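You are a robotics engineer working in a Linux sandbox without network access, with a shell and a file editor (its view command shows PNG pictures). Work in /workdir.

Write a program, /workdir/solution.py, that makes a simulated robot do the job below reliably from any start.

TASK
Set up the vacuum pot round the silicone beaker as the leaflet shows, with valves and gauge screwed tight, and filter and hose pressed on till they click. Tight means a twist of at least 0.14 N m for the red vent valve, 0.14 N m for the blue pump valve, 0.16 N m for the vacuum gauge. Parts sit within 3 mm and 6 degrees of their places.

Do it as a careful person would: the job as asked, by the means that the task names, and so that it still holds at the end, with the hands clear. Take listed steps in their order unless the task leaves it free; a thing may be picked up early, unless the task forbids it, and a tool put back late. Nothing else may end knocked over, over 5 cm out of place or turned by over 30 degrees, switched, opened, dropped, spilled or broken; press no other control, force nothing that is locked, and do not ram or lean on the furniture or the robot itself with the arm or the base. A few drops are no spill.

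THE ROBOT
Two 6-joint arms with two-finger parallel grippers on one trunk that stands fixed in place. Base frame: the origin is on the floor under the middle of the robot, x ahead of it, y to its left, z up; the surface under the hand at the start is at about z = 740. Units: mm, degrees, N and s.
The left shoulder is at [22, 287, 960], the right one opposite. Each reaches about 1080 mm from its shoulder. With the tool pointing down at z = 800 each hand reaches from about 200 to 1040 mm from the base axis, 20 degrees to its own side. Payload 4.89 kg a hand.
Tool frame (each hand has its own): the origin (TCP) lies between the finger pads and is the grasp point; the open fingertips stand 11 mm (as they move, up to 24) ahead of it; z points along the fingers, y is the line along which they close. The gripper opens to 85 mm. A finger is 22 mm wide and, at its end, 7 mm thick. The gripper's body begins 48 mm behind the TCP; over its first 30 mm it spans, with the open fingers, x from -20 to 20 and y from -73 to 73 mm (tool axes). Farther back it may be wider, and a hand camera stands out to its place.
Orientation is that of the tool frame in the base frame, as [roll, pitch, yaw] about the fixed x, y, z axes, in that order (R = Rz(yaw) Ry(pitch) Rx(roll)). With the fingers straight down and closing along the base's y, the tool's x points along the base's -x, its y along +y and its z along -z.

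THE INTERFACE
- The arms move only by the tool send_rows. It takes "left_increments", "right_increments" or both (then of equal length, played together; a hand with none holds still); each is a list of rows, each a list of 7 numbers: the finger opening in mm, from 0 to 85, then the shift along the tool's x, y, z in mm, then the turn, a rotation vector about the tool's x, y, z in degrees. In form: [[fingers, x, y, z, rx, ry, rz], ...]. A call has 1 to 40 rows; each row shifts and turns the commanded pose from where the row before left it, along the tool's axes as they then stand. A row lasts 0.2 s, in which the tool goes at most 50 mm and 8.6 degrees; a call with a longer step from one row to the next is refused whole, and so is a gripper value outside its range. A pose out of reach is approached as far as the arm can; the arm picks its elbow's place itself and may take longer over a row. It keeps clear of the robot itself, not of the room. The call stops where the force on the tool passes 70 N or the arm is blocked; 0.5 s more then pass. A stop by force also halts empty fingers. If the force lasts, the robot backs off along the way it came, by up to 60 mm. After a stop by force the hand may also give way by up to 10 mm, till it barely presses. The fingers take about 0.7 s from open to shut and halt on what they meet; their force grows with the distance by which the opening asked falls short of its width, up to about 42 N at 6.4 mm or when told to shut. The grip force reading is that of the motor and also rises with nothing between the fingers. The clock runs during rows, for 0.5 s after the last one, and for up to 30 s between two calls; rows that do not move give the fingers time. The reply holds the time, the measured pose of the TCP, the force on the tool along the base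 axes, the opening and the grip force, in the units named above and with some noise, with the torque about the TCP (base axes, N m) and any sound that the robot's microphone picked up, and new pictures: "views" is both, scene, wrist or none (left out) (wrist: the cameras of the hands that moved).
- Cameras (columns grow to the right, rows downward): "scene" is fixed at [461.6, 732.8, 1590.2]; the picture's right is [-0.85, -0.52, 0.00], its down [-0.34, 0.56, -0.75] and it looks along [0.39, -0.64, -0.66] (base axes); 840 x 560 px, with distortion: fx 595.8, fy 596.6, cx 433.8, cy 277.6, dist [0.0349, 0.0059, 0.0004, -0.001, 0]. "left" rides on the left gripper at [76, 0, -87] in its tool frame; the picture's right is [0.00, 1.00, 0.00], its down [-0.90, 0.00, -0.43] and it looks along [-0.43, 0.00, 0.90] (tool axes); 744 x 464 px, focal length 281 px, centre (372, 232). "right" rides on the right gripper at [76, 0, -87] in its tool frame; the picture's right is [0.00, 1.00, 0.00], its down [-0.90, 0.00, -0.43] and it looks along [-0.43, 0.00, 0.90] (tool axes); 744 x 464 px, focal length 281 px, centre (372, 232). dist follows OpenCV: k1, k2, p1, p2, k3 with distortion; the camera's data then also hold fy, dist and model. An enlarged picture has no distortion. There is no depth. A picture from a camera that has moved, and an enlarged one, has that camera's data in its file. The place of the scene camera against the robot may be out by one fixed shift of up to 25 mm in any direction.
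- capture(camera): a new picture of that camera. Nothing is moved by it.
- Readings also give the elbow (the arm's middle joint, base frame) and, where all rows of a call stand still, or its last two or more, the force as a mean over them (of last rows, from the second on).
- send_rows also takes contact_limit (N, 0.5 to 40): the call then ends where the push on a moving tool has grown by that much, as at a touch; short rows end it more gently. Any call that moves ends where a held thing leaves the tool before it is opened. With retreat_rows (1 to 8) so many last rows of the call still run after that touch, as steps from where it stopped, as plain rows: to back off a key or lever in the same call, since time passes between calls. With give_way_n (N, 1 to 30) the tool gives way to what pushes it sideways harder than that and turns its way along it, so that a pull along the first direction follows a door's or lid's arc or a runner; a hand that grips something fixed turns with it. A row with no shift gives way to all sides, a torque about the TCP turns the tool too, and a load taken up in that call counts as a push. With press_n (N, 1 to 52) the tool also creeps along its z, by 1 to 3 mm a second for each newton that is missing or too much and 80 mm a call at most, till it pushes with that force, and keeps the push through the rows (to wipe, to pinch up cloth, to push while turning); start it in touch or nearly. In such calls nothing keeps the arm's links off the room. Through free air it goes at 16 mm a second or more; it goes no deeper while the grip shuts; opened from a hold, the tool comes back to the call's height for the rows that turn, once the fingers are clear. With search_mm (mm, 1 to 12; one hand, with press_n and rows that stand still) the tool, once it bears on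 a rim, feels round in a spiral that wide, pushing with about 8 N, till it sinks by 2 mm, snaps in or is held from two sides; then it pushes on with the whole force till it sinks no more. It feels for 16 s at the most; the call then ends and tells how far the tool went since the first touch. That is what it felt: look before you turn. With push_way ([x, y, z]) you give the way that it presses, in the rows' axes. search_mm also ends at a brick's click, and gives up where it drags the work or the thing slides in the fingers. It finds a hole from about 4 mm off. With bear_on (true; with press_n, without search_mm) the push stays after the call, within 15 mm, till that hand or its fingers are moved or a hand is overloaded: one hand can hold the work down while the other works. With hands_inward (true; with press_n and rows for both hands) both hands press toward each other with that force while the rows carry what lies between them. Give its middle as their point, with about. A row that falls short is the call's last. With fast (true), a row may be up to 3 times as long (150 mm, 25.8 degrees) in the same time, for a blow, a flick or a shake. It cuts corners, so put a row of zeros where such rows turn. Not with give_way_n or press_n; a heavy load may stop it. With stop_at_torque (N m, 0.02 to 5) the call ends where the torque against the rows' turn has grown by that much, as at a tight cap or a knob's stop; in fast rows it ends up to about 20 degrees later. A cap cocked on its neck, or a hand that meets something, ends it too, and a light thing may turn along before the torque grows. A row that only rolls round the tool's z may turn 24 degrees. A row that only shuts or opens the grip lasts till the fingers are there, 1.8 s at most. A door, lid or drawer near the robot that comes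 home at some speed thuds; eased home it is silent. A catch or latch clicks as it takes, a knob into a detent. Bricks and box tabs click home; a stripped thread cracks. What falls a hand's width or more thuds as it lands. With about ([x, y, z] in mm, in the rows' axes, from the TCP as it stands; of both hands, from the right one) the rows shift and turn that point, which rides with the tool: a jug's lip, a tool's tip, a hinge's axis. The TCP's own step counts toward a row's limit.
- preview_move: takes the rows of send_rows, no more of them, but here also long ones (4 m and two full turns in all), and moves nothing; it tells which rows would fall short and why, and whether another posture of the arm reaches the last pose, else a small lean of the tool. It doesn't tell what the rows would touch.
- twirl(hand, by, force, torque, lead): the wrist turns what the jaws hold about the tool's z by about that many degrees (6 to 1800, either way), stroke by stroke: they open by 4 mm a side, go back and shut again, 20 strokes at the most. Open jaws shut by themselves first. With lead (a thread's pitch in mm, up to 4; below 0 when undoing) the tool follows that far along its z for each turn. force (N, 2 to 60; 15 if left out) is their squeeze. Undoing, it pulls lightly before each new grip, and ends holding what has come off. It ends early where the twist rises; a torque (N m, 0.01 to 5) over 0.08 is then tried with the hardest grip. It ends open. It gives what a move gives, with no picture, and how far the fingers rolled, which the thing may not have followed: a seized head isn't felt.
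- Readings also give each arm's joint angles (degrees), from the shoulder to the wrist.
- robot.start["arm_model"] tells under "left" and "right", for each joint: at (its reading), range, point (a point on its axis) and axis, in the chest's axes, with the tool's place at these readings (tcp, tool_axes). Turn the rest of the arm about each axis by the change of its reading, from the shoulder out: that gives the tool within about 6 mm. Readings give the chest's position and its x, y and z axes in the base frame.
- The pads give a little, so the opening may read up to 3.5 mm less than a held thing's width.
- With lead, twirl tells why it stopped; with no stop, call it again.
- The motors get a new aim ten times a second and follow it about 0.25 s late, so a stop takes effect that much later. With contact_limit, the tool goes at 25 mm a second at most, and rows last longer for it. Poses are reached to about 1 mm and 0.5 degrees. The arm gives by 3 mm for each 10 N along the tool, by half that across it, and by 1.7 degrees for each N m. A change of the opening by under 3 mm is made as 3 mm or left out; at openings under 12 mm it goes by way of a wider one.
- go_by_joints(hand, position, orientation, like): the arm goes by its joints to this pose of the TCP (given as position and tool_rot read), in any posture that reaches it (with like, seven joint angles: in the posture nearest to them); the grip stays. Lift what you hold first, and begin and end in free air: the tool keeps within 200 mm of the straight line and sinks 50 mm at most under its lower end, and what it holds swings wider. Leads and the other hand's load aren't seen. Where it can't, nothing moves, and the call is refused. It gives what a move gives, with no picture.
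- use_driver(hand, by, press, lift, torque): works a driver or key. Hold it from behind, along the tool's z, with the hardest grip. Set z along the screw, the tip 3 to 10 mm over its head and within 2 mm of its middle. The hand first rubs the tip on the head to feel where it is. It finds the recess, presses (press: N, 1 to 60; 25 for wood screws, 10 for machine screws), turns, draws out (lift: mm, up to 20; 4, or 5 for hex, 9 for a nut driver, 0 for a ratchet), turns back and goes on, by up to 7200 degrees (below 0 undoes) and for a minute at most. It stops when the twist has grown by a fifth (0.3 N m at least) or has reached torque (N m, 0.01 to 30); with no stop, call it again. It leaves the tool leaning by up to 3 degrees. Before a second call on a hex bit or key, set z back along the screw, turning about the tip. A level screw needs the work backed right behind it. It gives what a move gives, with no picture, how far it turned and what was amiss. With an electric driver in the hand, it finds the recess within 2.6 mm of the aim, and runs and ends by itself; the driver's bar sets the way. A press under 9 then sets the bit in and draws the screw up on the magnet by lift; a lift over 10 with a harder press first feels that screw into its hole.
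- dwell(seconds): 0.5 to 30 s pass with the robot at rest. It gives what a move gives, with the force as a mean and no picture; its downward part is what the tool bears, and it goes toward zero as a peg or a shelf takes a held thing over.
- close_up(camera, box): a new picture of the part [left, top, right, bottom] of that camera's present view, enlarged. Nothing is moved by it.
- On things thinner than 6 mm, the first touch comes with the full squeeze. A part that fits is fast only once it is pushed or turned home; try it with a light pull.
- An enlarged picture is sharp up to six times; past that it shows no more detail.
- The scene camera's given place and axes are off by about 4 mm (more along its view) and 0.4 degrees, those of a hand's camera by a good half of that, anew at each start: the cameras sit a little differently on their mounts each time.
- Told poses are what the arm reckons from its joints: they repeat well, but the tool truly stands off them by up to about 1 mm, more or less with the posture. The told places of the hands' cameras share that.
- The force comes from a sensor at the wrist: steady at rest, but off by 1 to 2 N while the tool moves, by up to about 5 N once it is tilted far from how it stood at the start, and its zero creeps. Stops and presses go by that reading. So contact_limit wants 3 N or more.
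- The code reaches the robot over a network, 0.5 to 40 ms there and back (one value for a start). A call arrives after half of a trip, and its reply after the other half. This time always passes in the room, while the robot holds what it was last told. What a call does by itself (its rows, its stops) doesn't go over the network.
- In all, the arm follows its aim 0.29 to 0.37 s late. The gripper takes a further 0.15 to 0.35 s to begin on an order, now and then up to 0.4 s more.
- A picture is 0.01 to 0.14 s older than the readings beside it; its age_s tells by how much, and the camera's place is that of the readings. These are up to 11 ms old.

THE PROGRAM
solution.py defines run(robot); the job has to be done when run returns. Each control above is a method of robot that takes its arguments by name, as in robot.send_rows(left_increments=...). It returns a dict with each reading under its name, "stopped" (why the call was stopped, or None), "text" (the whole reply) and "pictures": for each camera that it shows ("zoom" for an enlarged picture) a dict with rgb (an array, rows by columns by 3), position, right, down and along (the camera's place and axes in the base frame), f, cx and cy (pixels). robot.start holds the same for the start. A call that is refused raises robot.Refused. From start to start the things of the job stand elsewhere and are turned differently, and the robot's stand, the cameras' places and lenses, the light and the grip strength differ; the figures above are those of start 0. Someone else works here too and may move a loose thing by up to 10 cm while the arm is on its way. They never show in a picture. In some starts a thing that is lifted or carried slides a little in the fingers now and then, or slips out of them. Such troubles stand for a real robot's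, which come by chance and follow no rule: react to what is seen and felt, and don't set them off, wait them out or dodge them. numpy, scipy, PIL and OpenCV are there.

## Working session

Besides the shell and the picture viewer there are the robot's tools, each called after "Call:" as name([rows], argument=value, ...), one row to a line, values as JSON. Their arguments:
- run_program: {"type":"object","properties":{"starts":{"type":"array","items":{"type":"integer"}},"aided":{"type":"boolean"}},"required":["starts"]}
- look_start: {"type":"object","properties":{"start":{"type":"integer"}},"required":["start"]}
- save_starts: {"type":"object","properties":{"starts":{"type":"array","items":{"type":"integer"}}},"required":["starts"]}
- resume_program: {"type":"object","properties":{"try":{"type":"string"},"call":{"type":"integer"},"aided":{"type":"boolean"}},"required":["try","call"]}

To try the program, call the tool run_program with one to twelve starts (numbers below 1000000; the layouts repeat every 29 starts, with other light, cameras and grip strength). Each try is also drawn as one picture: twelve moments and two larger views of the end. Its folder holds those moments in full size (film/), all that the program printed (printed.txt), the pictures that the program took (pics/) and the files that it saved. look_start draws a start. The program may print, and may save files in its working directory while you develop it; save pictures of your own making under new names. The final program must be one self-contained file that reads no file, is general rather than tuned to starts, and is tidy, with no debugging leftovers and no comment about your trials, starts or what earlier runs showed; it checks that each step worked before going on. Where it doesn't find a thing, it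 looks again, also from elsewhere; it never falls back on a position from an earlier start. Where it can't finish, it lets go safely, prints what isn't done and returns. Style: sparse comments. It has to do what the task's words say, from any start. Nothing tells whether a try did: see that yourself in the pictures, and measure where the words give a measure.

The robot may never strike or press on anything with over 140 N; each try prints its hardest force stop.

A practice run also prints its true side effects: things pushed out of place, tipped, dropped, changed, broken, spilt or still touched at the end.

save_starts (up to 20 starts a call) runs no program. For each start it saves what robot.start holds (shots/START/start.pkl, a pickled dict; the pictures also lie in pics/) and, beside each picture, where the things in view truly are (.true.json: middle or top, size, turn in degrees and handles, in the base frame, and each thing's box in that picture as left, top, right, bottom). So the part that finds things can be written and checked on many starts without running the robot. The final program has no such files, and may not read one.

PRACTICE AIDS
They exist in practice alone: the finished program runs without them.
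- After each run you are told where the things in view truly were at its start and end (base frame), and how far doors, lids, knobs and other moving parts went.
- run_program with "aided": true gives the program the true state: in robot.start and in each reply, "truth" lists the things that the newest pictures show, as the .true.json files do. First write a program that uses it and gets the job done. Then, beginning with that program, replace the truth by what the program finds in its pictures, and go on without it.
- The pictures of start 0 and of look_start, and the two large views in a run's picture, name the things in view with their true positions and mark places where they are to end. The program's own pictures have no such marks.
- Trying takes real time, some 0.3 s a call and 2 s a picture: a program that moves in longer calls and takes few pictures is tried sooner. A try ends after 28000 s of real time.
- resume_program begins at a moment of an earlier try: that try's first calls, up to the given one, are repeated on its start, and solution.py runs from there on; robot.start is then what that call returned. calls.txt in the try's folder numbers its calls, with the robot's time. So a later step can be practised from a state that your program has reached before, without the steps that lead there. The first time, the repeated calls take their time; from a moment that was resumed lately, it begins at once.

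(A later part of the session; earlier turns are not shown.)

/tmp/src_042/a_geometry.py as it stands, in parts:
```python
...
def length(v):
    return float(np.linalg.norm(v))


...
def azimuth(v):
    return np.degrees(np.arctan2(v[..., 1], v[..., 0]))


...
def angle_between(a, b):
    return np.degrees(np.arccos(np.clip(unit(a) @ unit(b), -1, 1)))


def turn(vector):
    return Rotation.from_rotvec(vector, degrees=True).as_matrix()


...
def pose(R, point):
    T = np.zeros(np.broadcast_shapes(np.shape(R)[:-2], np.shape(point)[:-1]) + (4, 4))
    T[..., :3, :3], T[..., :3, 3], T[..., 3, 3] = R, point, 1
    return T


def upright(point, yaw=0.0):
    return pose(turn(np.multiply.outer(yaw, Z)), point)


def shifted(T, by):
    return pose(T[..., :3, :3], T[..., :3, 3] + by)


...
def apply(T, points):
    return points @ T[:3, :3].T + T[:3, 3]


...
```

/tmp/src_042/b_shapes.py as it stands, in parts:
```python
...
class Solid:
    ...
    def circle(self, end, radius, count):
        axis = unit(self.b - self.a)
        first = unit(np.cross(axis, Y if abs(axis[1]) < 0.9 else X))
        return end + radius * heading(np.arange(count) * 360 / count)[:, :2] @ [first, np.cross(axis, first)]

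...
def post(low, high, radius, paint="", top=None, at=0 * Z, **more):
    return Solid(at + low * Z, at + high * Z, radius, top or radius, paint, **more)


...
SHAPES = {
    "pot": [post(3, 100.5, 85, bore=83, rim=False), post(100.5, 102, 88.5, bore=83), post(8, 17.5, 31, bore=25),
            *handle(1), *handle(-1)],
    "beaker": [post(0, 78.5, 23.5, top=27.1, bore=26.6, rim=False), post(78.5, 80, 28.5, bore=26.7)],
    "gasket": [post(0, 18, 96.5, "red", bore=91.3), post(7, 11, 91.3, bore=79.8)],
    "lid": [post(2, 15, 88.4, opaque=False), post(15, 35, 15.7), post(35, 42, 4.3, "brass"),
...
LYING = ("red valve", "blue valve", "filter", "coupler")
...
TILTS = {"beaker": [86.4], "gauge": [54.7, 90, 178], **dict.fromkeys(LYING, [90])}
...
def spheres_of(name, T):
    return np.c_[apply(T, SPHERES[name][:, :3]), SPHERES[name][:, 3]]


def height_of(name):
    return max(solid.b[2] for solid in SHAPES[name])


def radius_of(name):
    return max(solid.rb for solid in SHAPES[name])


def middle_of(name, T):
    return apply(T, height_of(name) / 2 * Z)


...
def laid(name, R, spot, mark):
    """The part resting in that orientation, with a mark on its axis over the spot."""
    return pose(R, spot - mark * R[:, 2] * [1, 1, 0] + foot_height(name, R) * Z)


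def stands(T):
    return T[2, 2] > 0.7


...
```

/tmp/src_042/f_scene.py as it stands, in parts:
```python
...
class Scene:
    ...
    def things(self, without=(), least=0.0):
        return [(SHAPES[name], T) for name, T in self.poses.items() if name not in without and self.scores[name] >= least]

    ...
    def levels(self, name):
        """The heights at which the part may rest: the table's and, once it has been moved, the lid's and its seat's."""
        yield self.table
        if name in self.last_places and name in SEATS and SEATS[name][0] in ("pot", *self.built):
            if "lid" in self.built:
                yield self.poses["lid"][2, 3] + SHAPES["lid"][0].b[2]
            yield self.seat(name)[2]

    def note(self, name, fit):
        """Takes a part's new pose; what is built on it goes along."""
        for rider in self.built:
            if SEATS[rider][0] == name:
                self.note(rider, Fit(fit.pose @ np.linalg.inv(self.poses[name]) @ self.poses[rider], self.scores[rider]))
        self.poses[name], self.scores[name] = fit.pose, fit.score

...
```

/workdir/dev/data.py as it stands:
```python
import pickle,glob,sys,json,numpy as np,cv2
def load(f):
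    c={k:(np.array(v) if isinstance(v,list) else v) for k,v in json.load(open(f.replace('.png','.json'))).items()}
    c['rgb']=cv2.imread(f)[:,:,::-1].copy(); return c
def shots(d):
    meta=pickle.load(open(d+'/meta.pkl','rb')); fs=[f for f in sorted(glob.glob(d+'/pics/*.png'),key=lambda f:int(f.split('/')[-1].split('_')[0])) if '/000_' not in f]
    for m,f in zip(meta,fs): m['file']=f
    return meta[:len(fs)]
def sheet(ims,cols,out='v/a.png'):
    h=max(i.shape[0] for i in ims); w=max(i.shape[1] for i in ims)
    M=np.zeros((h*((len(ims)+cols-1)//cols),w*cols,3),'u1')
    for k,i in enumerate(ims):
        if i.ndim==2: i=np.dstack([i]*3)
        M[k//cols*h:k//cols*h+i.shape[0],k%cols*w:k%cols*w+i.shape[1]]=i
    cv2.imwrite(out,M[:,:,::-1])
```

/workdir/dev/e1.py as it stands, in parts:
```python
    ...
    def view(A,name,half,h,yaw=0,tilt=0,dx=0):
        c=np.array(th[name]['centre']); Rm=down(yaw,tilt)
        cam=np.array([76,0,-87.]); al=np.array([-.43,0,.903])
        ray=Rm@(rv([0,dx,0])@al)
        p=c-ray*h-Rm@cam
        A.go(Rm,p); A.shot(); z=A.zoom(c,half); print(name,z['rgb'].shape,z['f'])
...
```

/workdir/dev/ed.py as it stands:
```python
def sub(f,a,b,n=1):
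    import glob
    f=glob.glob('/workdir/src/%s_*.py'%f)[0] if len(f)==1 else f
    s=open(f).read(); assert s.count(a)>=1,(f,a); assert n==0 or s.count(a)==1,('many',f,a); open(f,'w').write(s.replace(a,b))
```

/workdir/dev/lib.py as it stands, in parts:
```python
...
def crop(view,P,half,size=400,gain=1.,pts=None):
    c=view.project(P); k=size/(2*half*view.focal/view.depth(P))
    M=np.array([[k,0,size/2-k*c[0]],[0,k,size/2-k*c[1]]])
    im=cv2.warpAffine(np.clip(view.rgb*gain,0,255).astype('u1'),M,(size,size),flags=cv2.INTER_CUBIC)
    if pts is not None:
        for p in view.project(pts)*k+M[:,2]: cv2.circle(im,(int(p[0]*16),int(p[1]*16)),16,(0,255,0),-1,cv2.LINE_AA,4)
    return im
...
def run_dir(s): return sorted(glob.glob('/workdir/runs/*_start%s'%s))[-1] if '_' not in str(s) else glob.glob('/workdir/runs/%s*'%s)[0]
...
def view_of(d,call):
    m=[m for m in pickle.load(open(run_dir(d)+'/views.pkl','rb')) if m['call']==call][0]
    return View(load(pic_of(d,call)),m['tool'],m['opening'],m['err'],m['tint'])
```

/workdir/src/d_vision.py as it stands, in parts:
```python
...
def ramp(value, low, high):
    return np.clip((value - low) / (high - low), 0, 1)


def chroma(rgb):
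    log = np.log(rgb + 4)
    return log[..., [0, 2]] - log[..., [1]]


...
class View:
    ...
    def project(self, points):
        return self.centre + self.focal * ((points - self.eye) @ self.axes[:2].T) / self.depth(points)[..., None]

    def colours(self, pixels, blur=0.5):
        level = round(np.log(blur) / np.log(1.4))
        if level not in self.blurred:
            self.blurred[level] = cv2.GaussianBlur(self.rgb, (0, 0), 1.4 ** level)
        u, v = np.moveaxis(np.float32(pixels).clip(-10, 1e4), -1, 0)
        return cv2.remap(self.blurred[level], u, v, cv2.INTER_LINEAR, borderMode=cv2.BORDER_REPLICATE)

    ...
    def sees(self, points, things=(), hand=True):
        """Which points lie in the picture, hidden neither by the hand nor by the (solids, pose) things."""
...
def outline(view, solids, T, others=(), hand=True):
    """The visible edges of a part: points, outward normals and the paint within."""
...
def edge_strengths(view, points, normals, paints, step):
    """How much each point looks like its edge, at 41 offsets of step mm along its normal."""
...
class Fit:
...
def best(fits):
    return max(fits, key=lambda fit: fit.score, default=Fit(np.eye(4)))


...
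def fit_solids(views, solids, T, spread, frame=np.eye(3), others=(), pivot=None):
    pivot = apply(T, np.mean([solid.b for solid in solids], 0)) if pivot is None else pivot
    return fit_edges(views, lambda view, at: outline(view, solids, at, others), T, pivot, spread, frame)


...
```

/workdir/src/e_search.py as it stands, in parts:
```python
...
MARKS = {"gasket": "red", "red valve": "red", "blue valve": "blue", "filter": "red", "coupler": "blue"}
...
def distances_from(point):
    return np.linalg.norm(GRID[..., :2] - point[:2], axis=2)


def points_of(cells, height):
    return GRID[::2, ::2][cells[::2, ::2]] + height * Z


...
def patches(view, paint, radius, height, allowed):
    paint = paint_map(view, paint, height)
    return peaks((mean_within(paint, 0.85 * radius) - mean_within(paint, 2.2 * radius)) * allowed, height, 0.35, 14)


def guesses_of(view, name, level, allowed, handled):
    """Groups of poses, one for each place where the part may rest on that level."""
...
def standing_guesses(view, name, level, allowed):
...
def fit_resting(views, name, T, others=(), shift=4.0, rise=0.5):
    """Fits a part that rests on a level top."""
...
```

```bash
cd /workdir && cat dev/t_tumble.py dev/drop2.py dev/lib.py dev/ed.py; ls v/*.pkl; ls runs/041_start146 runs/041_start146/pics | head -60
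```

```text
from lib import *
for f in sorted(glob.glob('runs/0%s*/drop.pkl'%sys.argv[1])):
    d=f.split('/')[1]; name,calls,t=pickle.load(open(f,'rb'))
    S=Scene(); S.__dict__.update(pickle.load(open(run_dir(d)+'/scene_drop.pkl','rb')))
    views=[view_of(d,c) for c in calls[:3]]; t0=time.time()
    place=S.last_places[name]; pot=S.poses['pot'][:3,3]
    cells=np.zeros(GRID.shape[:2],bool); cells[::2,::2]=True
    spots=[]
    for level in S.levels(name):
        if level==S.table: spots.append(points_of((distances_from(place)<170)&(S.large==0),level))
        else: spots+= [points_of(distances_from(pot)<100,level+k) for k in (0,8)]
    spots=np.vstack(spots)
    G=tumbled_guesses(views,name,spots,S.things())
    c=np.array(t['centre']); errs=[(length(middle_of(name,T)-c),angle_between(T[:3,2],Z)) for T in G[:30]]
    print(d,name,t['tilt'],len(spots),'%.0fs'%(time.time()-t0),' '.join('%.0f/%.0f'%e for e in errs[:8]),flush=True)
    pickle.dump(G,open('v/tumble_%s.pkl'%d,'wb'))

# ---- forced drop near the pot, then views from above
_carry=Job.carry
def _drop(s,T):
    h=s.held; rng=np.random.default_rng(int(_rob.start['pictures']['left']['rgb'].sum()))
    if h.name==_target():
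        s.park(s.other(h.arm)); path=s.route(h.arm,h.tool_for(T))
        d=np.linalg.norm(((path@h.in_hand)[:,:3,3]-T[:3,3])[:,:2],axis=1)
        k=int(np.argmax(d<=rng.uniform(0,75 if h.name=='beaker' else 150)))
        h.arm.play(path[:k+1]); _rob.log('DROP',h.name,k,len(path),h.pose[:3,3]); place=h.pose[:2,3]; h.arm.grip(min(85,h.hold.width+14)); h.arm.rest(3); h.arm.grip(0); h.arm.settle()
        h.arm.load,s.held=NO_SPHERES,None; s.scene.last_places[h.name]=place
        _pk.dump(s.scene.__dict__,open('scene_drop.pkl','wb')); calls=[]
        for camera,view in s.views_near(place):
            calls.append(_rob.n); camera.look(points_round('pot',shifted(s.scene.poses['pot'],40*Z),110))
            if len(calls)==4: break
        _pk.dump((h.name,calls,_rob.truth[_NAMES[h.name]]),open('drop.pkl','wb')); _rob.log(_rob.truth[_NAMES[h.name]])
        raise _rob.Refused('test over')
    _carry(s,T)
Job.carry=_drop
def _target(): return TARGET
import sys,glob,time; sys.path.insert(0,'/workdir/dev')
from data import *
for f in sorted(glob.glob('/workdir/src/[a-h]_*.py')): exec(compile(open(f).read(),f,'exec'))
np.set_printoptions(precision=2, suppress=True, linewidth=200)
NAMES={'pot':'vacuum pot','beaker':'silicone beaker','gasket':'rubber gasket','lid':'acrylic lid','red valve':'red vent valve','blue valve':'blue pump valve','gauge':'vacuum gauge','filter':'air filter','coupler':'blue hose coupler'}
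def tint_of(m):
    im=load(m['file'])['rgb'].astype('f4'); return np.median(chroma(im[20:240,260:500]).reshape(-1,2),0)
def mkview(m,tint,shift=np.eye(4)): return View(load(m['file']),m['T'],m['w'],shift,tint)
def draw(view,pts,k=1,im=None,col=(0,255,0),gain=1.):
    if im is None: im=cv2.resize(np.clip(view.rgb*gain,0,255).astype('u1'),None,fx=k,fy=k,interpolation=cv2.INTER_CUBIC)
    for p in (view.project(pts)+.5)*k-.5: cv2.circle(im,(int(p[0]*16),int(p[1]*16)),14,col,-1,cv2.LINE_AA,4)
    return im
def run_views(d):
    ms=shots(d); err={}; tint={}
    for m in ms:
        if m['label']=='fingers' and m['arm'] not in err: err[m['arm']]=mount_error_of(mkview(m,np.zeros(2)))[0]
        if m['label'][0] in 'LR' and m['arm'] not in tint: tint[m['arm']]=tint_of(m)
    for m in ms: m['view']=mkview(m,tint[m['arm']],err[m['arm']])
    return ms
def crop(view,P,half,size=400,gain=1.,pts=None):
    c=view.project(P); k=size/(2*half*view.focal/view.depth(P))
    M=np.array([[k,0,size/2-k*c[0]],[0,k,size/2-k*c[1]]])
    im=cv2.warpAffine(np.clip(view.rgb*gain,0,255).astype('u1'),M,(size,size),flags=cv2.INTER_CUBIC)
    if pts is not None:
        for p in view.project(pts)*k+M[:,2]: cv2.circle(im,(int(p[0]*16),int(p[1]*16)),16,(0,255,0),-1,cv2.LINE_AA,4)
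    return im
def survey_views(d):
    ms=shots(d); err={}; tint={}; V={}
    for m in ms:
        if m['label']=='fingers': err[m['arm']]=mount_error_of(mkview(m,np.zeros(2)))[0]
        if m['label'] in('L1','R1'): tint[m['arm']]=tint_of(m)
    for m in ms:
        if m['label'][0] in 'LR':
            v=V[m['label']]=mkview(m,tint[m['arm']],err[m['arm']]); c=load(m['file']); k=744/232
            big=cv2.resize(c['rgb'],(int(744*k),int(464*k)),interpolation=cv2.INTER_CUBIC)
            for t in ms:
                if t['label']=='tile'+m['label']:
                    z=load(t['file']); x0,y0=[int(round(b*k)) for b in t['box'][:2]]; big[y0:y0+464,x0:x0+744]=z['rgb']
            v.big=big; v.pic=c; v.args=(m['T'],m['w'],err[m['arm']],tint[m['arm']])
    return V,ms[-1]['truth']
def fake_zoom(v,P,half):
    k=744/232; u=v.project(P)+.5; h=half*v.focal/v.depth(P); x0,y0=(max(0,int((q-h)*k)) for q in u); x1,y1=(int((q+h)*k) for q in u)
    c=dict(v.pic); c.update(rgb=v.big[y0:y1,x0:x1],f=c['f']*k,cx=c['cx']*k-x0,cy=c['cy']*k-y0); return View(c,*v.args)

def mount_error_of(view):
    fit = best(fit_edges([view], pad_edges, shifted(view.tool, start), view.eye + start, [5, 5, 5, 0.3, 0.3, 0.3]) for start in 2.5 * np.array(list(product((-1, 1), repeat=3))))
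    return np.linalg.inv(fit.pose) @ view.tool, fit.score
class FakeCam:
    def __init__(s,v): s.v=v; s.n=0
    def look(s,points=None):
        if points is None: return s.v
        s.n+=1; v=s.v; k=744/232; p=(v.project(points)+.5).clip(0,[744,464]); x0,y0=((p.min(0)-8).clip(0)*k).astype(int); x1,y1=((p.max(0)+8)*k).astype(int)
        c=dict(v.pic); c.update(rgb=v.big[y0:y1,x0:x1],f=c['f']*k,cx=c['cx']*k-x0,cy=c['cy']*k-y0); return View(c,*v.args)
def run_dir(s): return sorted(glob.glob('/workdir/runs/*_start%s'%s))[-1] if '_' not in str(s) else glob.glob('/workdir/runs/%s*'%s)[0]
def pic_of(d,call):
    cs=[m['call'] for m in pickle.load(open(run_dir(d)+'/views.pkl','rb'))]
    return sorted(glob.glob(run_dir(d)+'/pics/*_zoom.png'),key=lambda f:int(f.split('/')[-1].split('_')[0]))[cs.index(call)-len(cs)]
def view_of(d,call):
    m=[m for m in pickle.load(open(run_dir(d)+'/views.pkl','rb')) if m['call']==call][0]
    return View(load(pic_of(d,call)),m['tool'],m['opening'],m['err'],m['tint'])
def sub(f,a,b,n=1):
    import glob
    f=glob.glob('/workdir/src/%s_*.py'%f)[0] if len(f)==1 else f
    s=open(f).read(); assert s.count(a)>=1,(f,a); assert n==0 or s.count(a)==1,('many',f,a); open(f,'w').write(s.replace(a,b))
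v/scene58.pkl
v/scene59.pkl
v/scene60.pkl
v/scene61.pkl
v/scene62.pkl
v/scene63.pkl
v/scene64.pkl
v/scene65.pkl
v/scene66.pkl
v/scene67.pkl
v/scene68.pkl
v/scene69.pkl
v/tumble_041_start145.pkl
v/tumble_041_start146.pkl
v/tumble_041_start147.pkl
v/tumble_041_start148.pkl
v/tumble_041_start149.pkl
v/tumble_041_start150.pkl
v/tumble_041_start151.pkl
v/tumble_041_start152.pkl
v/tumble_042_start153.pkl
v/tumble_042_start154.pkl
v/tumble_042_start155.pkl
v/tumble_042_start156.pkl
v/tumble_042_start158.pkl
v/tumble_042_start159.pkl
v/tumble_042_start160.pkl
v/tumble_042_start161.pkl
v/tumble_042_start162.pkl
v/tumble_042_start163.pkl
v/tumble_042_start164.pkl
runs/041_start146:
calls.txt
drop.pkl
film
film.png
pics
printed.txt
rows.txt
scene.pkl
scene67.pkl
scene_drop.pkl
solution.py
start.pkl
trace.txt
views.pkl

runs/041_start146/pics:
000_left.json
000_left.png
000_right.json
000_right.png
000_scene.json
000_scene.png
006_zoom.json
006_zoom.png
007_zoom.json
007_zoom.png
008_zoom.json
008_zoom.png
009_zoom.json
009_zoom.png
010_zoom.json
010_zoom.png
012_zoom.json
012_zoom.png
013_zoom.json
013_zoom.png
014_zoom.json
014_zoom.png
016_zoom.json
016_zoom.png
017_zoom.json
017_zoom.png
018_zoom.json
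018_zoom.png
019_zoom.json
019_zoom.png
020_zoom.json
020_zoom.png
021_zoom.json
021_zoom.png
022_zoom.json
022_zoom.png
023_zoom.json
023_zoom.png
025_zoom.json
025_zoom.png
028_zoom.json
028_zoom.png
029_zoom.json
```

```bash
cd /workdir && python - <<'EOF'
import sys; sys.path.insert(0,'dev')
from ed import sub
sub('a','from itertools import product','from itertools import islice, product')
sub('b','''def stands(T):
    return T[2, 2] > 0.7


def resting(T):
    """The level frame at a part's foot; its x runs along the part if that lies."""
    return upright(T[:3, 3], azimuth(T[:3, 0 if stands(T) else 2]))''','''def stands(T):
    return T[2, 2] > 0.9999


def tumbled(name, T):
    return name not in LYING and not stands(T)


def resting(name, T):
    """The frame for grasps: the part's own or, for one that can lie, a level one with its x along the part."""
    return upright(T[:3, 3], azimuth(T[:3, 2])) if name in TILTS and not stands(T) else T''')
sub('c','heights[:2] += tips_to_table','heights[:2] += tips_to_table * (heights[:2] > -3)')
sub('d','''    if paint == "grey":
        return ramp(v - u, 0.08, 0.22)
''','')
sub('e','''def guesses_of(view, name, level, allowed, handled):
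    """Groups of poses, one for each place where the part may rest on that level."""
    if name in LYING:
        yield from lying_guesses(view, name, level, allowed)
    yield from standing_guesses(view, name, level, allowed)
    if handled and name in TILTS and name not in LYING:
        yield from lying_guesses(view, name, level, allowed)


def lying_guesses(view, name, level, allowed):
    body = max(SHAPES[name], key=lambda solid: (solid.paint == MARKS.get(name), solid.rb ** 2 * length(solid.b - solid.a)))
    for point in patches(view, body.paint or "grey", body.rb, level + radius_of(name), allowed):
        yield [laid(name, turn(towards * Z) @ turn(tilt * Y) @ turn(roll * Z), point - radius_of(name) * Z, (body.a + body.b)[2] / 2)
               for tilt in TILTS[name] for towards in range(0, 360, 15 if tilt < 170 else 360)
               for roll in ((90, -90) if name == "coupler" else (0,))]
''','''def guesses_of(view, name, level, allowed):
    """Groups of poses, one for each place where the part may rest on that level."""
    if name in LYING:
        yield from lying_guesses(view, name, level, allowed)
    yield from standing_guesses(view, name, level, allowed)


def lying_guesses(view, name, level, allowed):
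    body = next(solid for solid in SHAPES[name] if solid.paint == MARKS[name])
    for point in patches(view, body.paint, body.rb, level + radius_of(name), allowed):
        yield [laid(name, turn(towards * Z) @ turn(90 * Y) @ turn(roll * Z), point - radius_of(name) * Z, (body.a + body.b)[2] / 2)
               for towards in range(0, 360, 15) for roll in ((90, -90) if name == "coupler" else (0,))]
''')
sub('e','''def fit_resting(views, name, T, others=(), shift=4.0, rise=0.5):
    """Fits a part that rests on a level top."""
    if stands(T):
        spread, frame = [shift, shift, rise, 0, 0, {"pot": 3, "lid": 3, "coupler": 10}.get(name, 0)], np.eye(3)
    else:
        spread, frame = [shift, shift, rise, 12 * (name == "coupler"), name in LYING, 8], turn(azimuth(T[:3, 2]) * Z)
    return fit_solids(views, SHAPES[name], T, spread, frame, others, middle_of(name, T))


def best_guess(view, name, guesses, others=()):
    def rough(T):
        points, normals, paints = outline(view, SHAPES[name], T)
        return edge_strengths(view, points, normals, paints, 1.2)[:, 19:22].max(1).mean() if len(points) > 30 else 0

    def fitted(T):
        fit = fit_resting([view], name, T, others)
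        shown = view.sees(spheres_of(name, fit.pose)[:, :3]).mean()
        return Fit(fit.pose, fit.score * min(1, shown / (0.7 if radius_of(name) > 80 else 1)))

    return best(map(fitted, sorted(guesses, key=rough)[-3:]))
''','''def fit_resting(views, name, T, others=(), shift=4.0, rise=0.5):
    """Fits a part with the freedom that its way of resting leaves it."""
    if tumbled(name, T):
        return fit_freely(views, name, T, others, shift)
    if stands(T):
        spread, frame = [shift, shift, rise, 0, 0, {"pot": 3, "lid": 3, "coupler": 10}.get(name, 0)], np.eye(3)
    else:
        spread, frame = [shift, shift, rise, 12 * (name == "coupler"), 1, 8], turn(azimuth(T[:3, 2]) * Z)
    return fit_solids(views, SHAPES[name], T, spread, frame, others, middle_of(name, T))


def fit_freely(views, name, T, others, shift=4.0):
    swing = np.degrees(shift / radius_of(name))
    spread = [shift, shift, shift, swing, swing, swing * (name == "lid")]
    return fit_solids(views, SHAPES[name], T, spread, T[:3, :3], others, middle_of(name, T))


def fit_tumbled(views, name, T, others):
    """Fits a part at any tilt; one that is all but upright is taken as standing."""
    if name == "lid":
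        T = max(T @ upright(0 * Z, np.arange(0, 360, 4)), key=lambda at: sum(rough_score(view, name, at) for view in views))
    fit = fit_freely(views, name, fit_freely(views, name, T, others).pose, others, shift=2)
    if radius_of(name) * np.radians(angle_between(fit.pose[:3, 2], Z)) < 2:
        return fit_resting(views, name, upright(middle_of(name, fit.pose) - height_of(name) / 2 * Z, azimuth(fit.pose[:3, 0])), others, 2, 2)
    return fit


def rough_score(view, name, T):
    points, normals, paints = outline(view, SHAPES[name], T)
    return edge_strengths(view, points, normals, paints, 1.2)[:, 19:22].max(1).mean() if len(points) > 30 else 0


def best_guess(view, name, guesses, others=()):
    def fitted(T):
        fit = fit_resting([view], name, T, others)
        shown = view.sees(spheres_of(name, fit.pose)[:, :3]).mean()
        return Fit(fit.pose, fit.score * min(1, shown / (0.7 if radius_of(name) > 80 else 1)))

    return best(map(fitted, sorted(guesses, key=lambda T: rough_score(view, name, T))[-3:]))
''')
sub('f','guesses_of(view, name, level, allowed, name in self.last_places)','guesses_of(view, name, level, allowed)')
sub('f','''    def note_clutter(''','''    def spots(self, name, place, reach):
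        """Where the lowest point of a part that has fallen near the place may be."""
        spots = [points_of((distances_from(place) < reach) & (self.large == 0), self.table)]
        for level, rise in product(list(self.levels(name))[1:], (0, 8)):
            spots.append(points_of(distances_from(self.poses["pot"][:3, 3]) < 100, level + rise))
        return np.vstack(spots)

    def note_clutter(''')
EOF
cat > dev/t_tumble2.py <<'EOF'
from lib import *
for f in sorted(glob.glob('runs/0%s*/drop.pkl'%sys.argv[1])):
    d=f.split('/')[1]; name,calls,t=pickle.load(open(f,'rb'))
    S=Scene(); S.__dict__.update(pickle.load(open(run_dir(d)+'/scene_drop.pkl','rb')))
    views=[view_of(d,c) for c in calls[:3]]; t0=time.time()
    cs=[m['call'] for m in pickle.load(open(run_dir(d)+'/views.pkl','rb'))]
    zooms=[view_of(d,cs[cs.index(c)+1]) for c in calls[:3]]
    G=pickle.load(open('v/tumble_%s.pkl'%d,'rb'))
    c=np.array(t['centre']); out=[]
    for T in G[:4]+G[40:42]:
        a=fit_freely(views,name,T,S.things()); out.append('%.2f:%.0f/%.0f'%(a.score,length(middle_of(name,a.pose)-c),angle_between(a.pose[:3,2],Z)))
    a=best(fit_freely(views,name,T,S.things()) for T in G[:4])
    b=fit_tumbled(zooms,name,a.pose,S.things())
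    print(d,name,t['tilt'],t['yaw'],'%.0fs'%(time.time()-t0),' '.join(out),'| %.2f'%b.score,middle_of(name,b.pose)-c,'%.1f %.0f'%(angle_between(b.pose[:3,2],Z),azimuth(b.pose[:3,0])),flush=True)
    S.note(name,b); pickle.dump((name,S.__dict__),open('v/fallen_%s.pkl'%d,'wb'))
EOF
export OMP_NUM_THREADS=1; (python dev/t_tumble2.py 41 > v/t41.txt &) ; python dev/t_tumble2.py 42; cat v/t41.txt
```

```text
042_start153 gasket 49 -76.0 5s 0.69:1/49 0.69:1/49 0.49:2/45 0.69:1/49 0.34:41/28 0.35:40/23 | 0.67 [ 0.25 -1.24  0.  ] 49.4 -6
042_start154 lid 0 -89.0 5s 0.41:1/0 0.40:1/1 0.39:2/2 0.31:8/7 0.20:89/35 0.17:66/28 | 0.73 [-0.43  0.28 -0.49] 0.0 -89
042_start155 lid 0 -109.0 5s 0.34:2/1 0.34:2/1 0.34:2/1 0.34:2/1 0.17:117/32 0.19:109/12 | 0.68 [ 1.38  0.25 -1.38] 0.0 -109
042_start156 lid 0 -85.0 5s 0.36:2/0 0.30:6/5 0.32:6/5 0.36:2/3 0.22:30/18 0.15:72/43 | 0.64 [-0.   -1.45 -0.35] 0.0 -85
042_start158 gasket 47 -72.0 5s 0.67:1/47 0.67:1/47 0.67:1/47 0.67:1/47 0.39:43/21 0.41:40/22 | 0.67 [-0.18 -0.31 -1.12] 47.3 -5
042_start159 lid 0 -90.0 5s 0.36:1/1 0.35:1/1 0.35:1/1 0.35:1/1 0.20:23/18 0.20:55/50 | 0.63 [ 1.13 -1.12 -0.16] 0.0 -91
042_start160 lid 0 -93.0 5s 0.36:1/0 0.36:1/0 0.36:1/0 0.36:1/0 0.20:19/18 0.20:68/33 | 0.65 [ 0.76  0.1  -0.17] 0.0 -93
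042_start161 gasket 5 -100.0 6s 0.68:3/6 0.60:2/4 0.67:3/6 0.50:9/7 0.39:40/41 0.41:62/19 | 0.68 [ 1.66 -0.13 -2.08] 6.1 -0
042_start162 gasket 49 -77.0 5s 0.67:2/50 0.67:2/50 0.49:5/41 0.67:2/50 0.37:67/7 0.43:1/54 | 0.67 [ 0.59 -1.17 -1.22] 49.8 -6
042_start163 gasket 53 -79.0 4s 0.73:1/53 0.73:1/53 0.48:10/48 0.73:1/53 0.39:26/35 0.36:58/34 | 0.73 [-0.43 -1.2   0.02] 53.1 -11
042_start164 lid 63 -106.0 4s 0.35:1/62 0.34:1/62 0.18:141/27 0.34:2/61 0.18:141/33 0.19:140/34 | 0.66 [ 0.55  0.09 -1.14] 62.0 -106
041_start145 beaker 0 74.0 3s 0.77:4/2 0.76:6/6 0.77:4/7 0.77:4/5 0.62:15/24 0.58:25/41 | 0.77 [-2.71 -2.13 -2.71] 6.6 -0
041_start146 beaker 62 -6.0 3s 0.72:1/63 0.73:1/62 0.61:9/79 0.73:1/62 0.45:44/69 0.56:21/89 | 0.72 [ 0.01 -0.61 -1.2 ] 63.0 -1
041_start147 beaker 18 -92.0 3s 0.75:1/16 0.73:6/14 0.75:11/10 0.75:8/7 0.57:28/40 0.59:29/26 | 0.75 [-0.5   0.49  1.32] 16.9 -1
041_start148 beaker 65 165.0 2s 0.70:2/67 0.69:2/67 0.62:2/89 0.63:4/88 0.39:43/100 0.40:34/71 | 0.68 [1.8  0.65 0.99] 67.1 -15
041_start149 beaker 30 -142.0 3s 0.73:2/31 0.73:2/31 0.67:9/20 0.72:2/31 0.47:94/79 0.49:45/69 | 0.73 [ 1.25  1.55 -0.4 ] 31.3 -0
041_start150 beaker 59 126.0 3s 0.66:2/59 0.45:50/72 0.66:2/59 0.66:2/59 0.38:45/95 0.34:35/85 | 0.67 [ 0.04 -0.55 -2.11] 59.3 25
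041_start151 beaker 16 31.0 3s 0.73:1/16 0.71:7/8 0.72:8/13 0.73:14/4 0.56:27/40 0.53:44/50 | 0.72 [-0.04 -0.52 -1.08] 15.6 -1
041_start152 beaker 19 -90.0 3s 0.73:8/14 0.75:12/5 0.76:1/20 0.74:4/14 0.45:59/74 0.44:66/67 | 0.76 [ 0.38 -0.29  0.2 ] 19.8 0
```

```bash
cd /workdir && python - <<'EOF'
import sys; sys.path.insert(0,'dev')
from ed import sub
sub('e','''    """Fits a part at any tilt; one that is all but upright is taken as standing."""''','''    """Fits a part at any tilt; it is taken as standing if that does about as well."""''')
sub('e','''    if radius_of(name) * np.radians(angle_between(fit.pose[:3, 2], Z)) < 2:
        return fit_resting(views, name, upright(middle_of(name, fit.pose) - height_of(name) / 2 * Z, azimuth(fit.pose[:3, 0])), others, 2, 2)
    return fit
''','''    top = apply(fit.pose, height_of(name) * Z)
    level = fit_resting(views, name, upright(top - height_of(name) * Z, azimuth(fit.pose[:3, 0])), others, rise=2)
    return best([fit, Fit(level.pose, level.score + 0.01)])
''')
EOF
cat > dev/t_tumble2.py <<'EOF'
from lib import *
_b=best
for f in sorted(glob.glob('runs/0%s*/drop.pkl'%sys.argv[1])):
    d=f.split('/')[1]; name,calls,t=pickle.load(open(f,'rb'))
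    S=Scene(); S.__dict__.update(pickle.load(open(run_dir(d)+'/scene_drop.pkl','rb')))
    views=[view_of(d,c) for c in calls[:3]]; t0=time.time()
    cs=[m['call'] for m in pickle.load(open(run_dir(d)+'/views.pkl','rb'))]
    zooms=[view_of(d,cs[cs.index(c)+1]) for c in calls[:3]]
    G=pickle.load(open('v/tumble_%s.pkl'%d,'rb'))
    c=np.array(t['centre']); out=[]; fits=[]
    def best(fs):
        fs=list(fs); out.append(' '.join('%.3f:%.0f/%.0f'%(a.score,length(middle_of(name,a.pose)-c),angle_between(a.pose[:3,2],Z)) for a in fs)); return _b(fs)
    b=_b(fit_tumbled(zooms,name,T,S.things()) for T in G[:4])
    print(d,name,t['tilt'],t['yaw'],'%.0fs'%(time.time()-t0),' ; '.join(out),'| %.2f'%b.score,middle_of(name,b.pose)-c,'%.1f %.0f'%(angle_between(b.pose[:3,2],Z),azimuth(b.pose[:3,0])),flush=True)
    S.note(name,b); pickle.dump((name,S.__dict__),open('v/fallen_%s.pkl'%d,'wb'))
EOF
export OMP_NUM_THREADS=1; (python dev/t_tumble2.py 41 > v/t41.txt &) ; python dev/t_tumble2.py 42; cat v/t41.txt
```

```text
042_start153 gasket 49 -76.0 5s  | 0.67 [ 0.24 -1.24  0.  ] 49.4 -6
042_start154 lid 0 -89.0 9s  | 0.74 [-0.43  0.28 -0.49] 0.0 -89
042_start155 lid 0 -109.0 9s  | 0.69 [ 1.38  0.25 -1.38] 0.0 -109
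042_start156 lid 0 -85.0 9s  | 0.65 [-0.   -1.45 -0.35] 0.0 -85
042_start158 gasket 47 -72.0 5s  | 0.67 [-0.18 -0.31 -1.1 ] 47.3 -6
042_start159 lid 0 -90.0 9s  | 0.64 [ 1.13 -1.12 -0.16] 0.0 -91
042_start160 lid 0 -93.0 8s  | 0.66 [ 0.76  0.1  -0.17] 0.0 -93
042_start161 gasket 5 -100.0 5s  | 0.68 [ 1.66 -0.12 -2.08] 6.1 -0
042_start162 gasket 49 -77.0 5s  | 0.67 [ 0.59 -1.17 -1.24] 49.8 -4
042_start163 gasket 53 -79.0 5s  | 0.73 [-0.43 -1.22  0.02] 53.1 -12
042_start164 lid 63 -106.0 8s  | 0.66 [ 0.56  0.09 -1.14] 62.0 -106
041_start145 beaker 0 74.0 3s  | 0.79 [-0.12  0.65 -4.91] 0.0 0
041_start146 beaker 62 -6.0 2s  | 0.72 [ 0.01 -0.6  -1.19] 63.0 0
041_start147 beaker 18 -92.0 3s  | 0.75 [-8.71 -8.03  2.12] 0.0 1
041_start148 beaker 65 165.0 2s  | 0.68 [1.8  0.65 0.99] 67.1 -15
041_start149 beaker 30 -142.0 3s  | 0.73 [ 1.23  1.51 -0.52] 31.3 -0
041_start150 beaker 59 126.0 3s  | 0.67 [ 0.04 -0.54 -2.15] 59.3 15
041_start151 beaker 16 31.0 3s  | 0.72 [ 0.02 -0.54 -1.17] 15.7 -1
041_start152 beaker 19 -90.0 3s  | 0.76 [ 0.38 -0.3   0.19] 19.8 0
```

```bash
cd /workdir && cat > dev/t_tv.py <<'EOF'
from lib import *
rows=[]
for d in sys.argv[1:]:
    name,calls,t=pickle.load(open(run_dir(d)+'/drop.pkl','rb')); name,sd=pickle.load(open('v/fallen_%s.pkl'%d,'rb')); S=Scene(); S.__dict__.update(sd)
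    cs=[m['call'] for m in pickle.load(open(run_dir(d)+'/views.pkl','rb'))]
    zooms=[view_of(d,cs[cs.index(c)+1]) for c in calls[:4]]; T=S.poses[name]
    rows.append(np.hstack([crop(v,middle_of(name,T),75,360,pts=outline(v,SHAPES[name],T,S.things([name]))[0][::3]) for v in zooms])); print([v.eye for v in zooms])
cv2.imwrite('v/a.png',np.vstack(rows)[...,::-1])
EOF
python dev/t_tv.py 041_start145 041_start147 041_start149
```

```text
[array([ 739.68,  -29.19, 1288.08]), array([ 820.51,  110.28, 1291.59]), array([ 651.01,  110.48, 1289.89]), array([ 821.99, -130.2 , 1290.28])]
[array([ 740.46,  -29.4 , 1286.03]), array([ 818.18,  109.46, 1287.1 ]), array([ 820.85, -129.3 , 1286.63]), array([ 647.56,  108.71, 1283.8 ])]
[array([ 738.88,  -32.06, 1284.7 ]), array([ 651.28,  111.21, 1286.18]), array([ 818.78,  110.12, 1287.38]), array([ 651.46, -132.82, 1287.08])]
```

View /workdir/v/a.png

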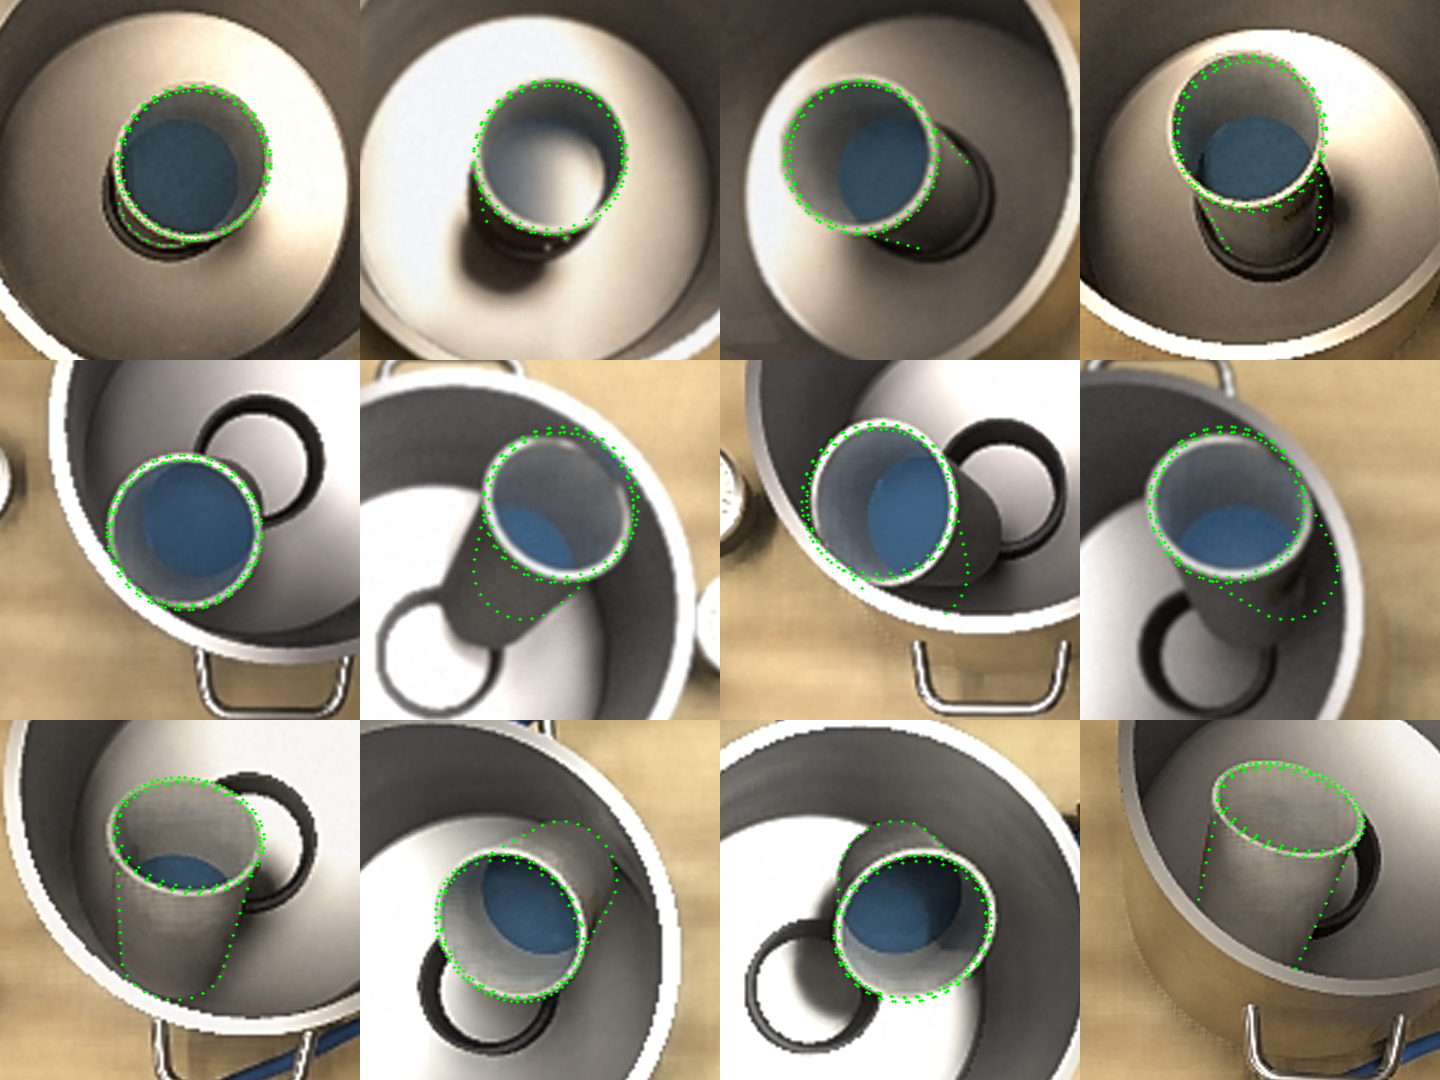

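```bash
cd /workdir && cat > dev/t_tv2.py <<'EOF'
from lib import *
for d in ['041_start145','041_start149','041_start151','041_start152']:
    name,calls,t=pickle.load(open(run_dir(d)+'/drop.pkl','rb')); name,sd=pickle.load(open('v/fallen_%s.pkl'%d,'rb')); S=Scene(); S.__dict__.update(sd)
    cs=[m['call'] for m in pickle.load(open(run_dir(d)+'/views.pkl','rb'))]
    zooms=[view_of(d,cs[cs.index(c)+1]) for c in calls[:4]]; T=S.poses[name]
    if '145' in d: T=shifted(T,4.9*Z)
    res=[]
    for h in range(15,65,2):
        for r in np.arange(21,26,.5):
            s=[]
            for v in zooms:
                p,n,pa=outline(v,[post(h-.5,h,r,'pale',opaque=False)],T,[(SHAPES[name],T)])
                if len(p): s.append(edge_strengths(v,p,n,pa,.4)[:,19:22].max(1))
            s=np.concatenate(s) if s else np.zeros(1); res.append((round(s.sum()/(len(s)+30),2),h,r,len(s)))
    print(d,sorted(res)[::-1][:8])
EOF
python dev/t_tv2.py
```

```text
041_start145 [(np.float32(0.17), 45, np.float64(25.5), 157), (np.float32(0.16), 43, np.float64(25.5), 163), (np.float32(0.15), 63, np.float64(24.5), 287), (np.float32(0.15), 41, np.float64(25.5), 163), (np.float32(0.14), 63, np.float64(24.0), 304), (np.float32(0.14), 61, np.float64(24.5), 271), (np.float32(0.14), 61, np.float64(24.0), 290), (np.float32(0.14), 57, np.float64(23.5), 282)]
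041_start149 [(np.float32(0.26), 43, np.float64(23.5), 127), (np.float32(0.26), 41, np.float64(24.5), 122), (np.float32(0.25), 43, np.float64(24.0), 126), (np.float32(0.25), 41, np.float64(24.0), 122), (np.float32(0.24), 43, np.float64(23.0), 126), (np.float32(0.22), 45, np.float64(22.5), 130), (np.float32(0.21), 45, np.float64(23.0), 129), (np.float32(0.21), 45, np.float64(22.0), 130)]
041_start151 [(np.float32(0.1), 63, np.float64(22.0), 239), (np.float32(0.1), 63, np.float64(21.5), 241), (np.float32(0.09), 63, np.float64(22.5), 227), (np.float32(0.09), 63, np.float64(21.0), 246), (np.float32(0.09), 61, np.float64(21.5), 228), (np.float32(0.09), 61, np.float64(21.0), 236), (np.float32(0.08), 63, np.float64(25.5), 199), (np.float32(0.08), 63, np.float64(25.0), 202)]
041_start152 [(np.float32(0.07), 63, np.float64(25.5), 239), (np.float32(0.07), 63, np.float64(25.0), 241), (np.float32(0.07), 61, np.float64(25.5), 235), (np.float32(0.07), 59, np.float64(25.5), 232), (np.float32(0.06), 63, np.float64(24.5), 241), (np.float32(0.06), 63, np.float64(24.0), 241), (np.float32(0.06), 63, np.float64(21.5), 260), (np.float32(0.06), 61, np.float64(25.0), 236)]
```

```bash
cd /workdir && cat > dev/t_tv3.py <<'EOF'
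from lib import *
rows=[]
for d in ['041_start145','041_start149','041_start151','041_start152']:
    name,calls,t=pickle.load(open(run_dir(d)+'/drop.pkl','rb')); name,sd=pickle.load(open('v/fallen_%s.pkl'%d,'rb')); S=Scene(); S.__dict__.update(sd)
    cs=[m['call'] for m in pickle.load(open(run_dir(d)+'/views.pkl','rb'))]
    zooms=[view_of(d,cs[cs.index(c)+1]) for c in calls[:4]]; T=S.poses[name]
    if '145' in d: T=shifted(T,4.9*Z)
    rows.append(np.hstack([crop(v,middle_of(name,T),55,300,pts=np.vstack([apply(T,post(0,1,1).circle(h*Z,r,40)) for h,r in ((42,24),(80,28.5))])) for v in zooms]))
    v=zooms[0]; c=v.colours(v.project(apply(T,np.array([[[0,0,42.],[10,10,42],[-10,-10,42],[-10,10,42]]]))))[0]; print(d,c, (chroma(c)-v.tint)@[-1,1])
cv2.imwrite('v/a.png',np.vstack(rows)[...,::-1])
EOF
python dev/t_tv3.py
```

```text
041_start145 [[49.68 68.79 77.97]
 [50.4  68.47 76.86]
 [53.04 69.6  78.15]
 [52.57 71.82 81.52]] [1.06 1.04 1.01 1.05]
041_start149 [[148.6  142.14 128.78]
 [ 55.12  79.3   98.75]
 [130.09 121.1  108.58]
 [ 45.91  61.37  73.83]] [0.33 1.02 0.29 0.91]
041_start151 [[156.85 163.05 170.09]
 [233.05 227.62 217.42]
 [ 68.63  98.23 122.32]
 [151.52 156.8  160.94]] [0.64 0.5  1.12 0.62]
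041_start152 [[ 50.59  74.1   95.54]
 [ 88.87  97.1  105.6 ]
 [ 44.89  69.66  90.63]
 [105.22 111.38 118.25]] [1.1  0.66 1.16 0.61]
```

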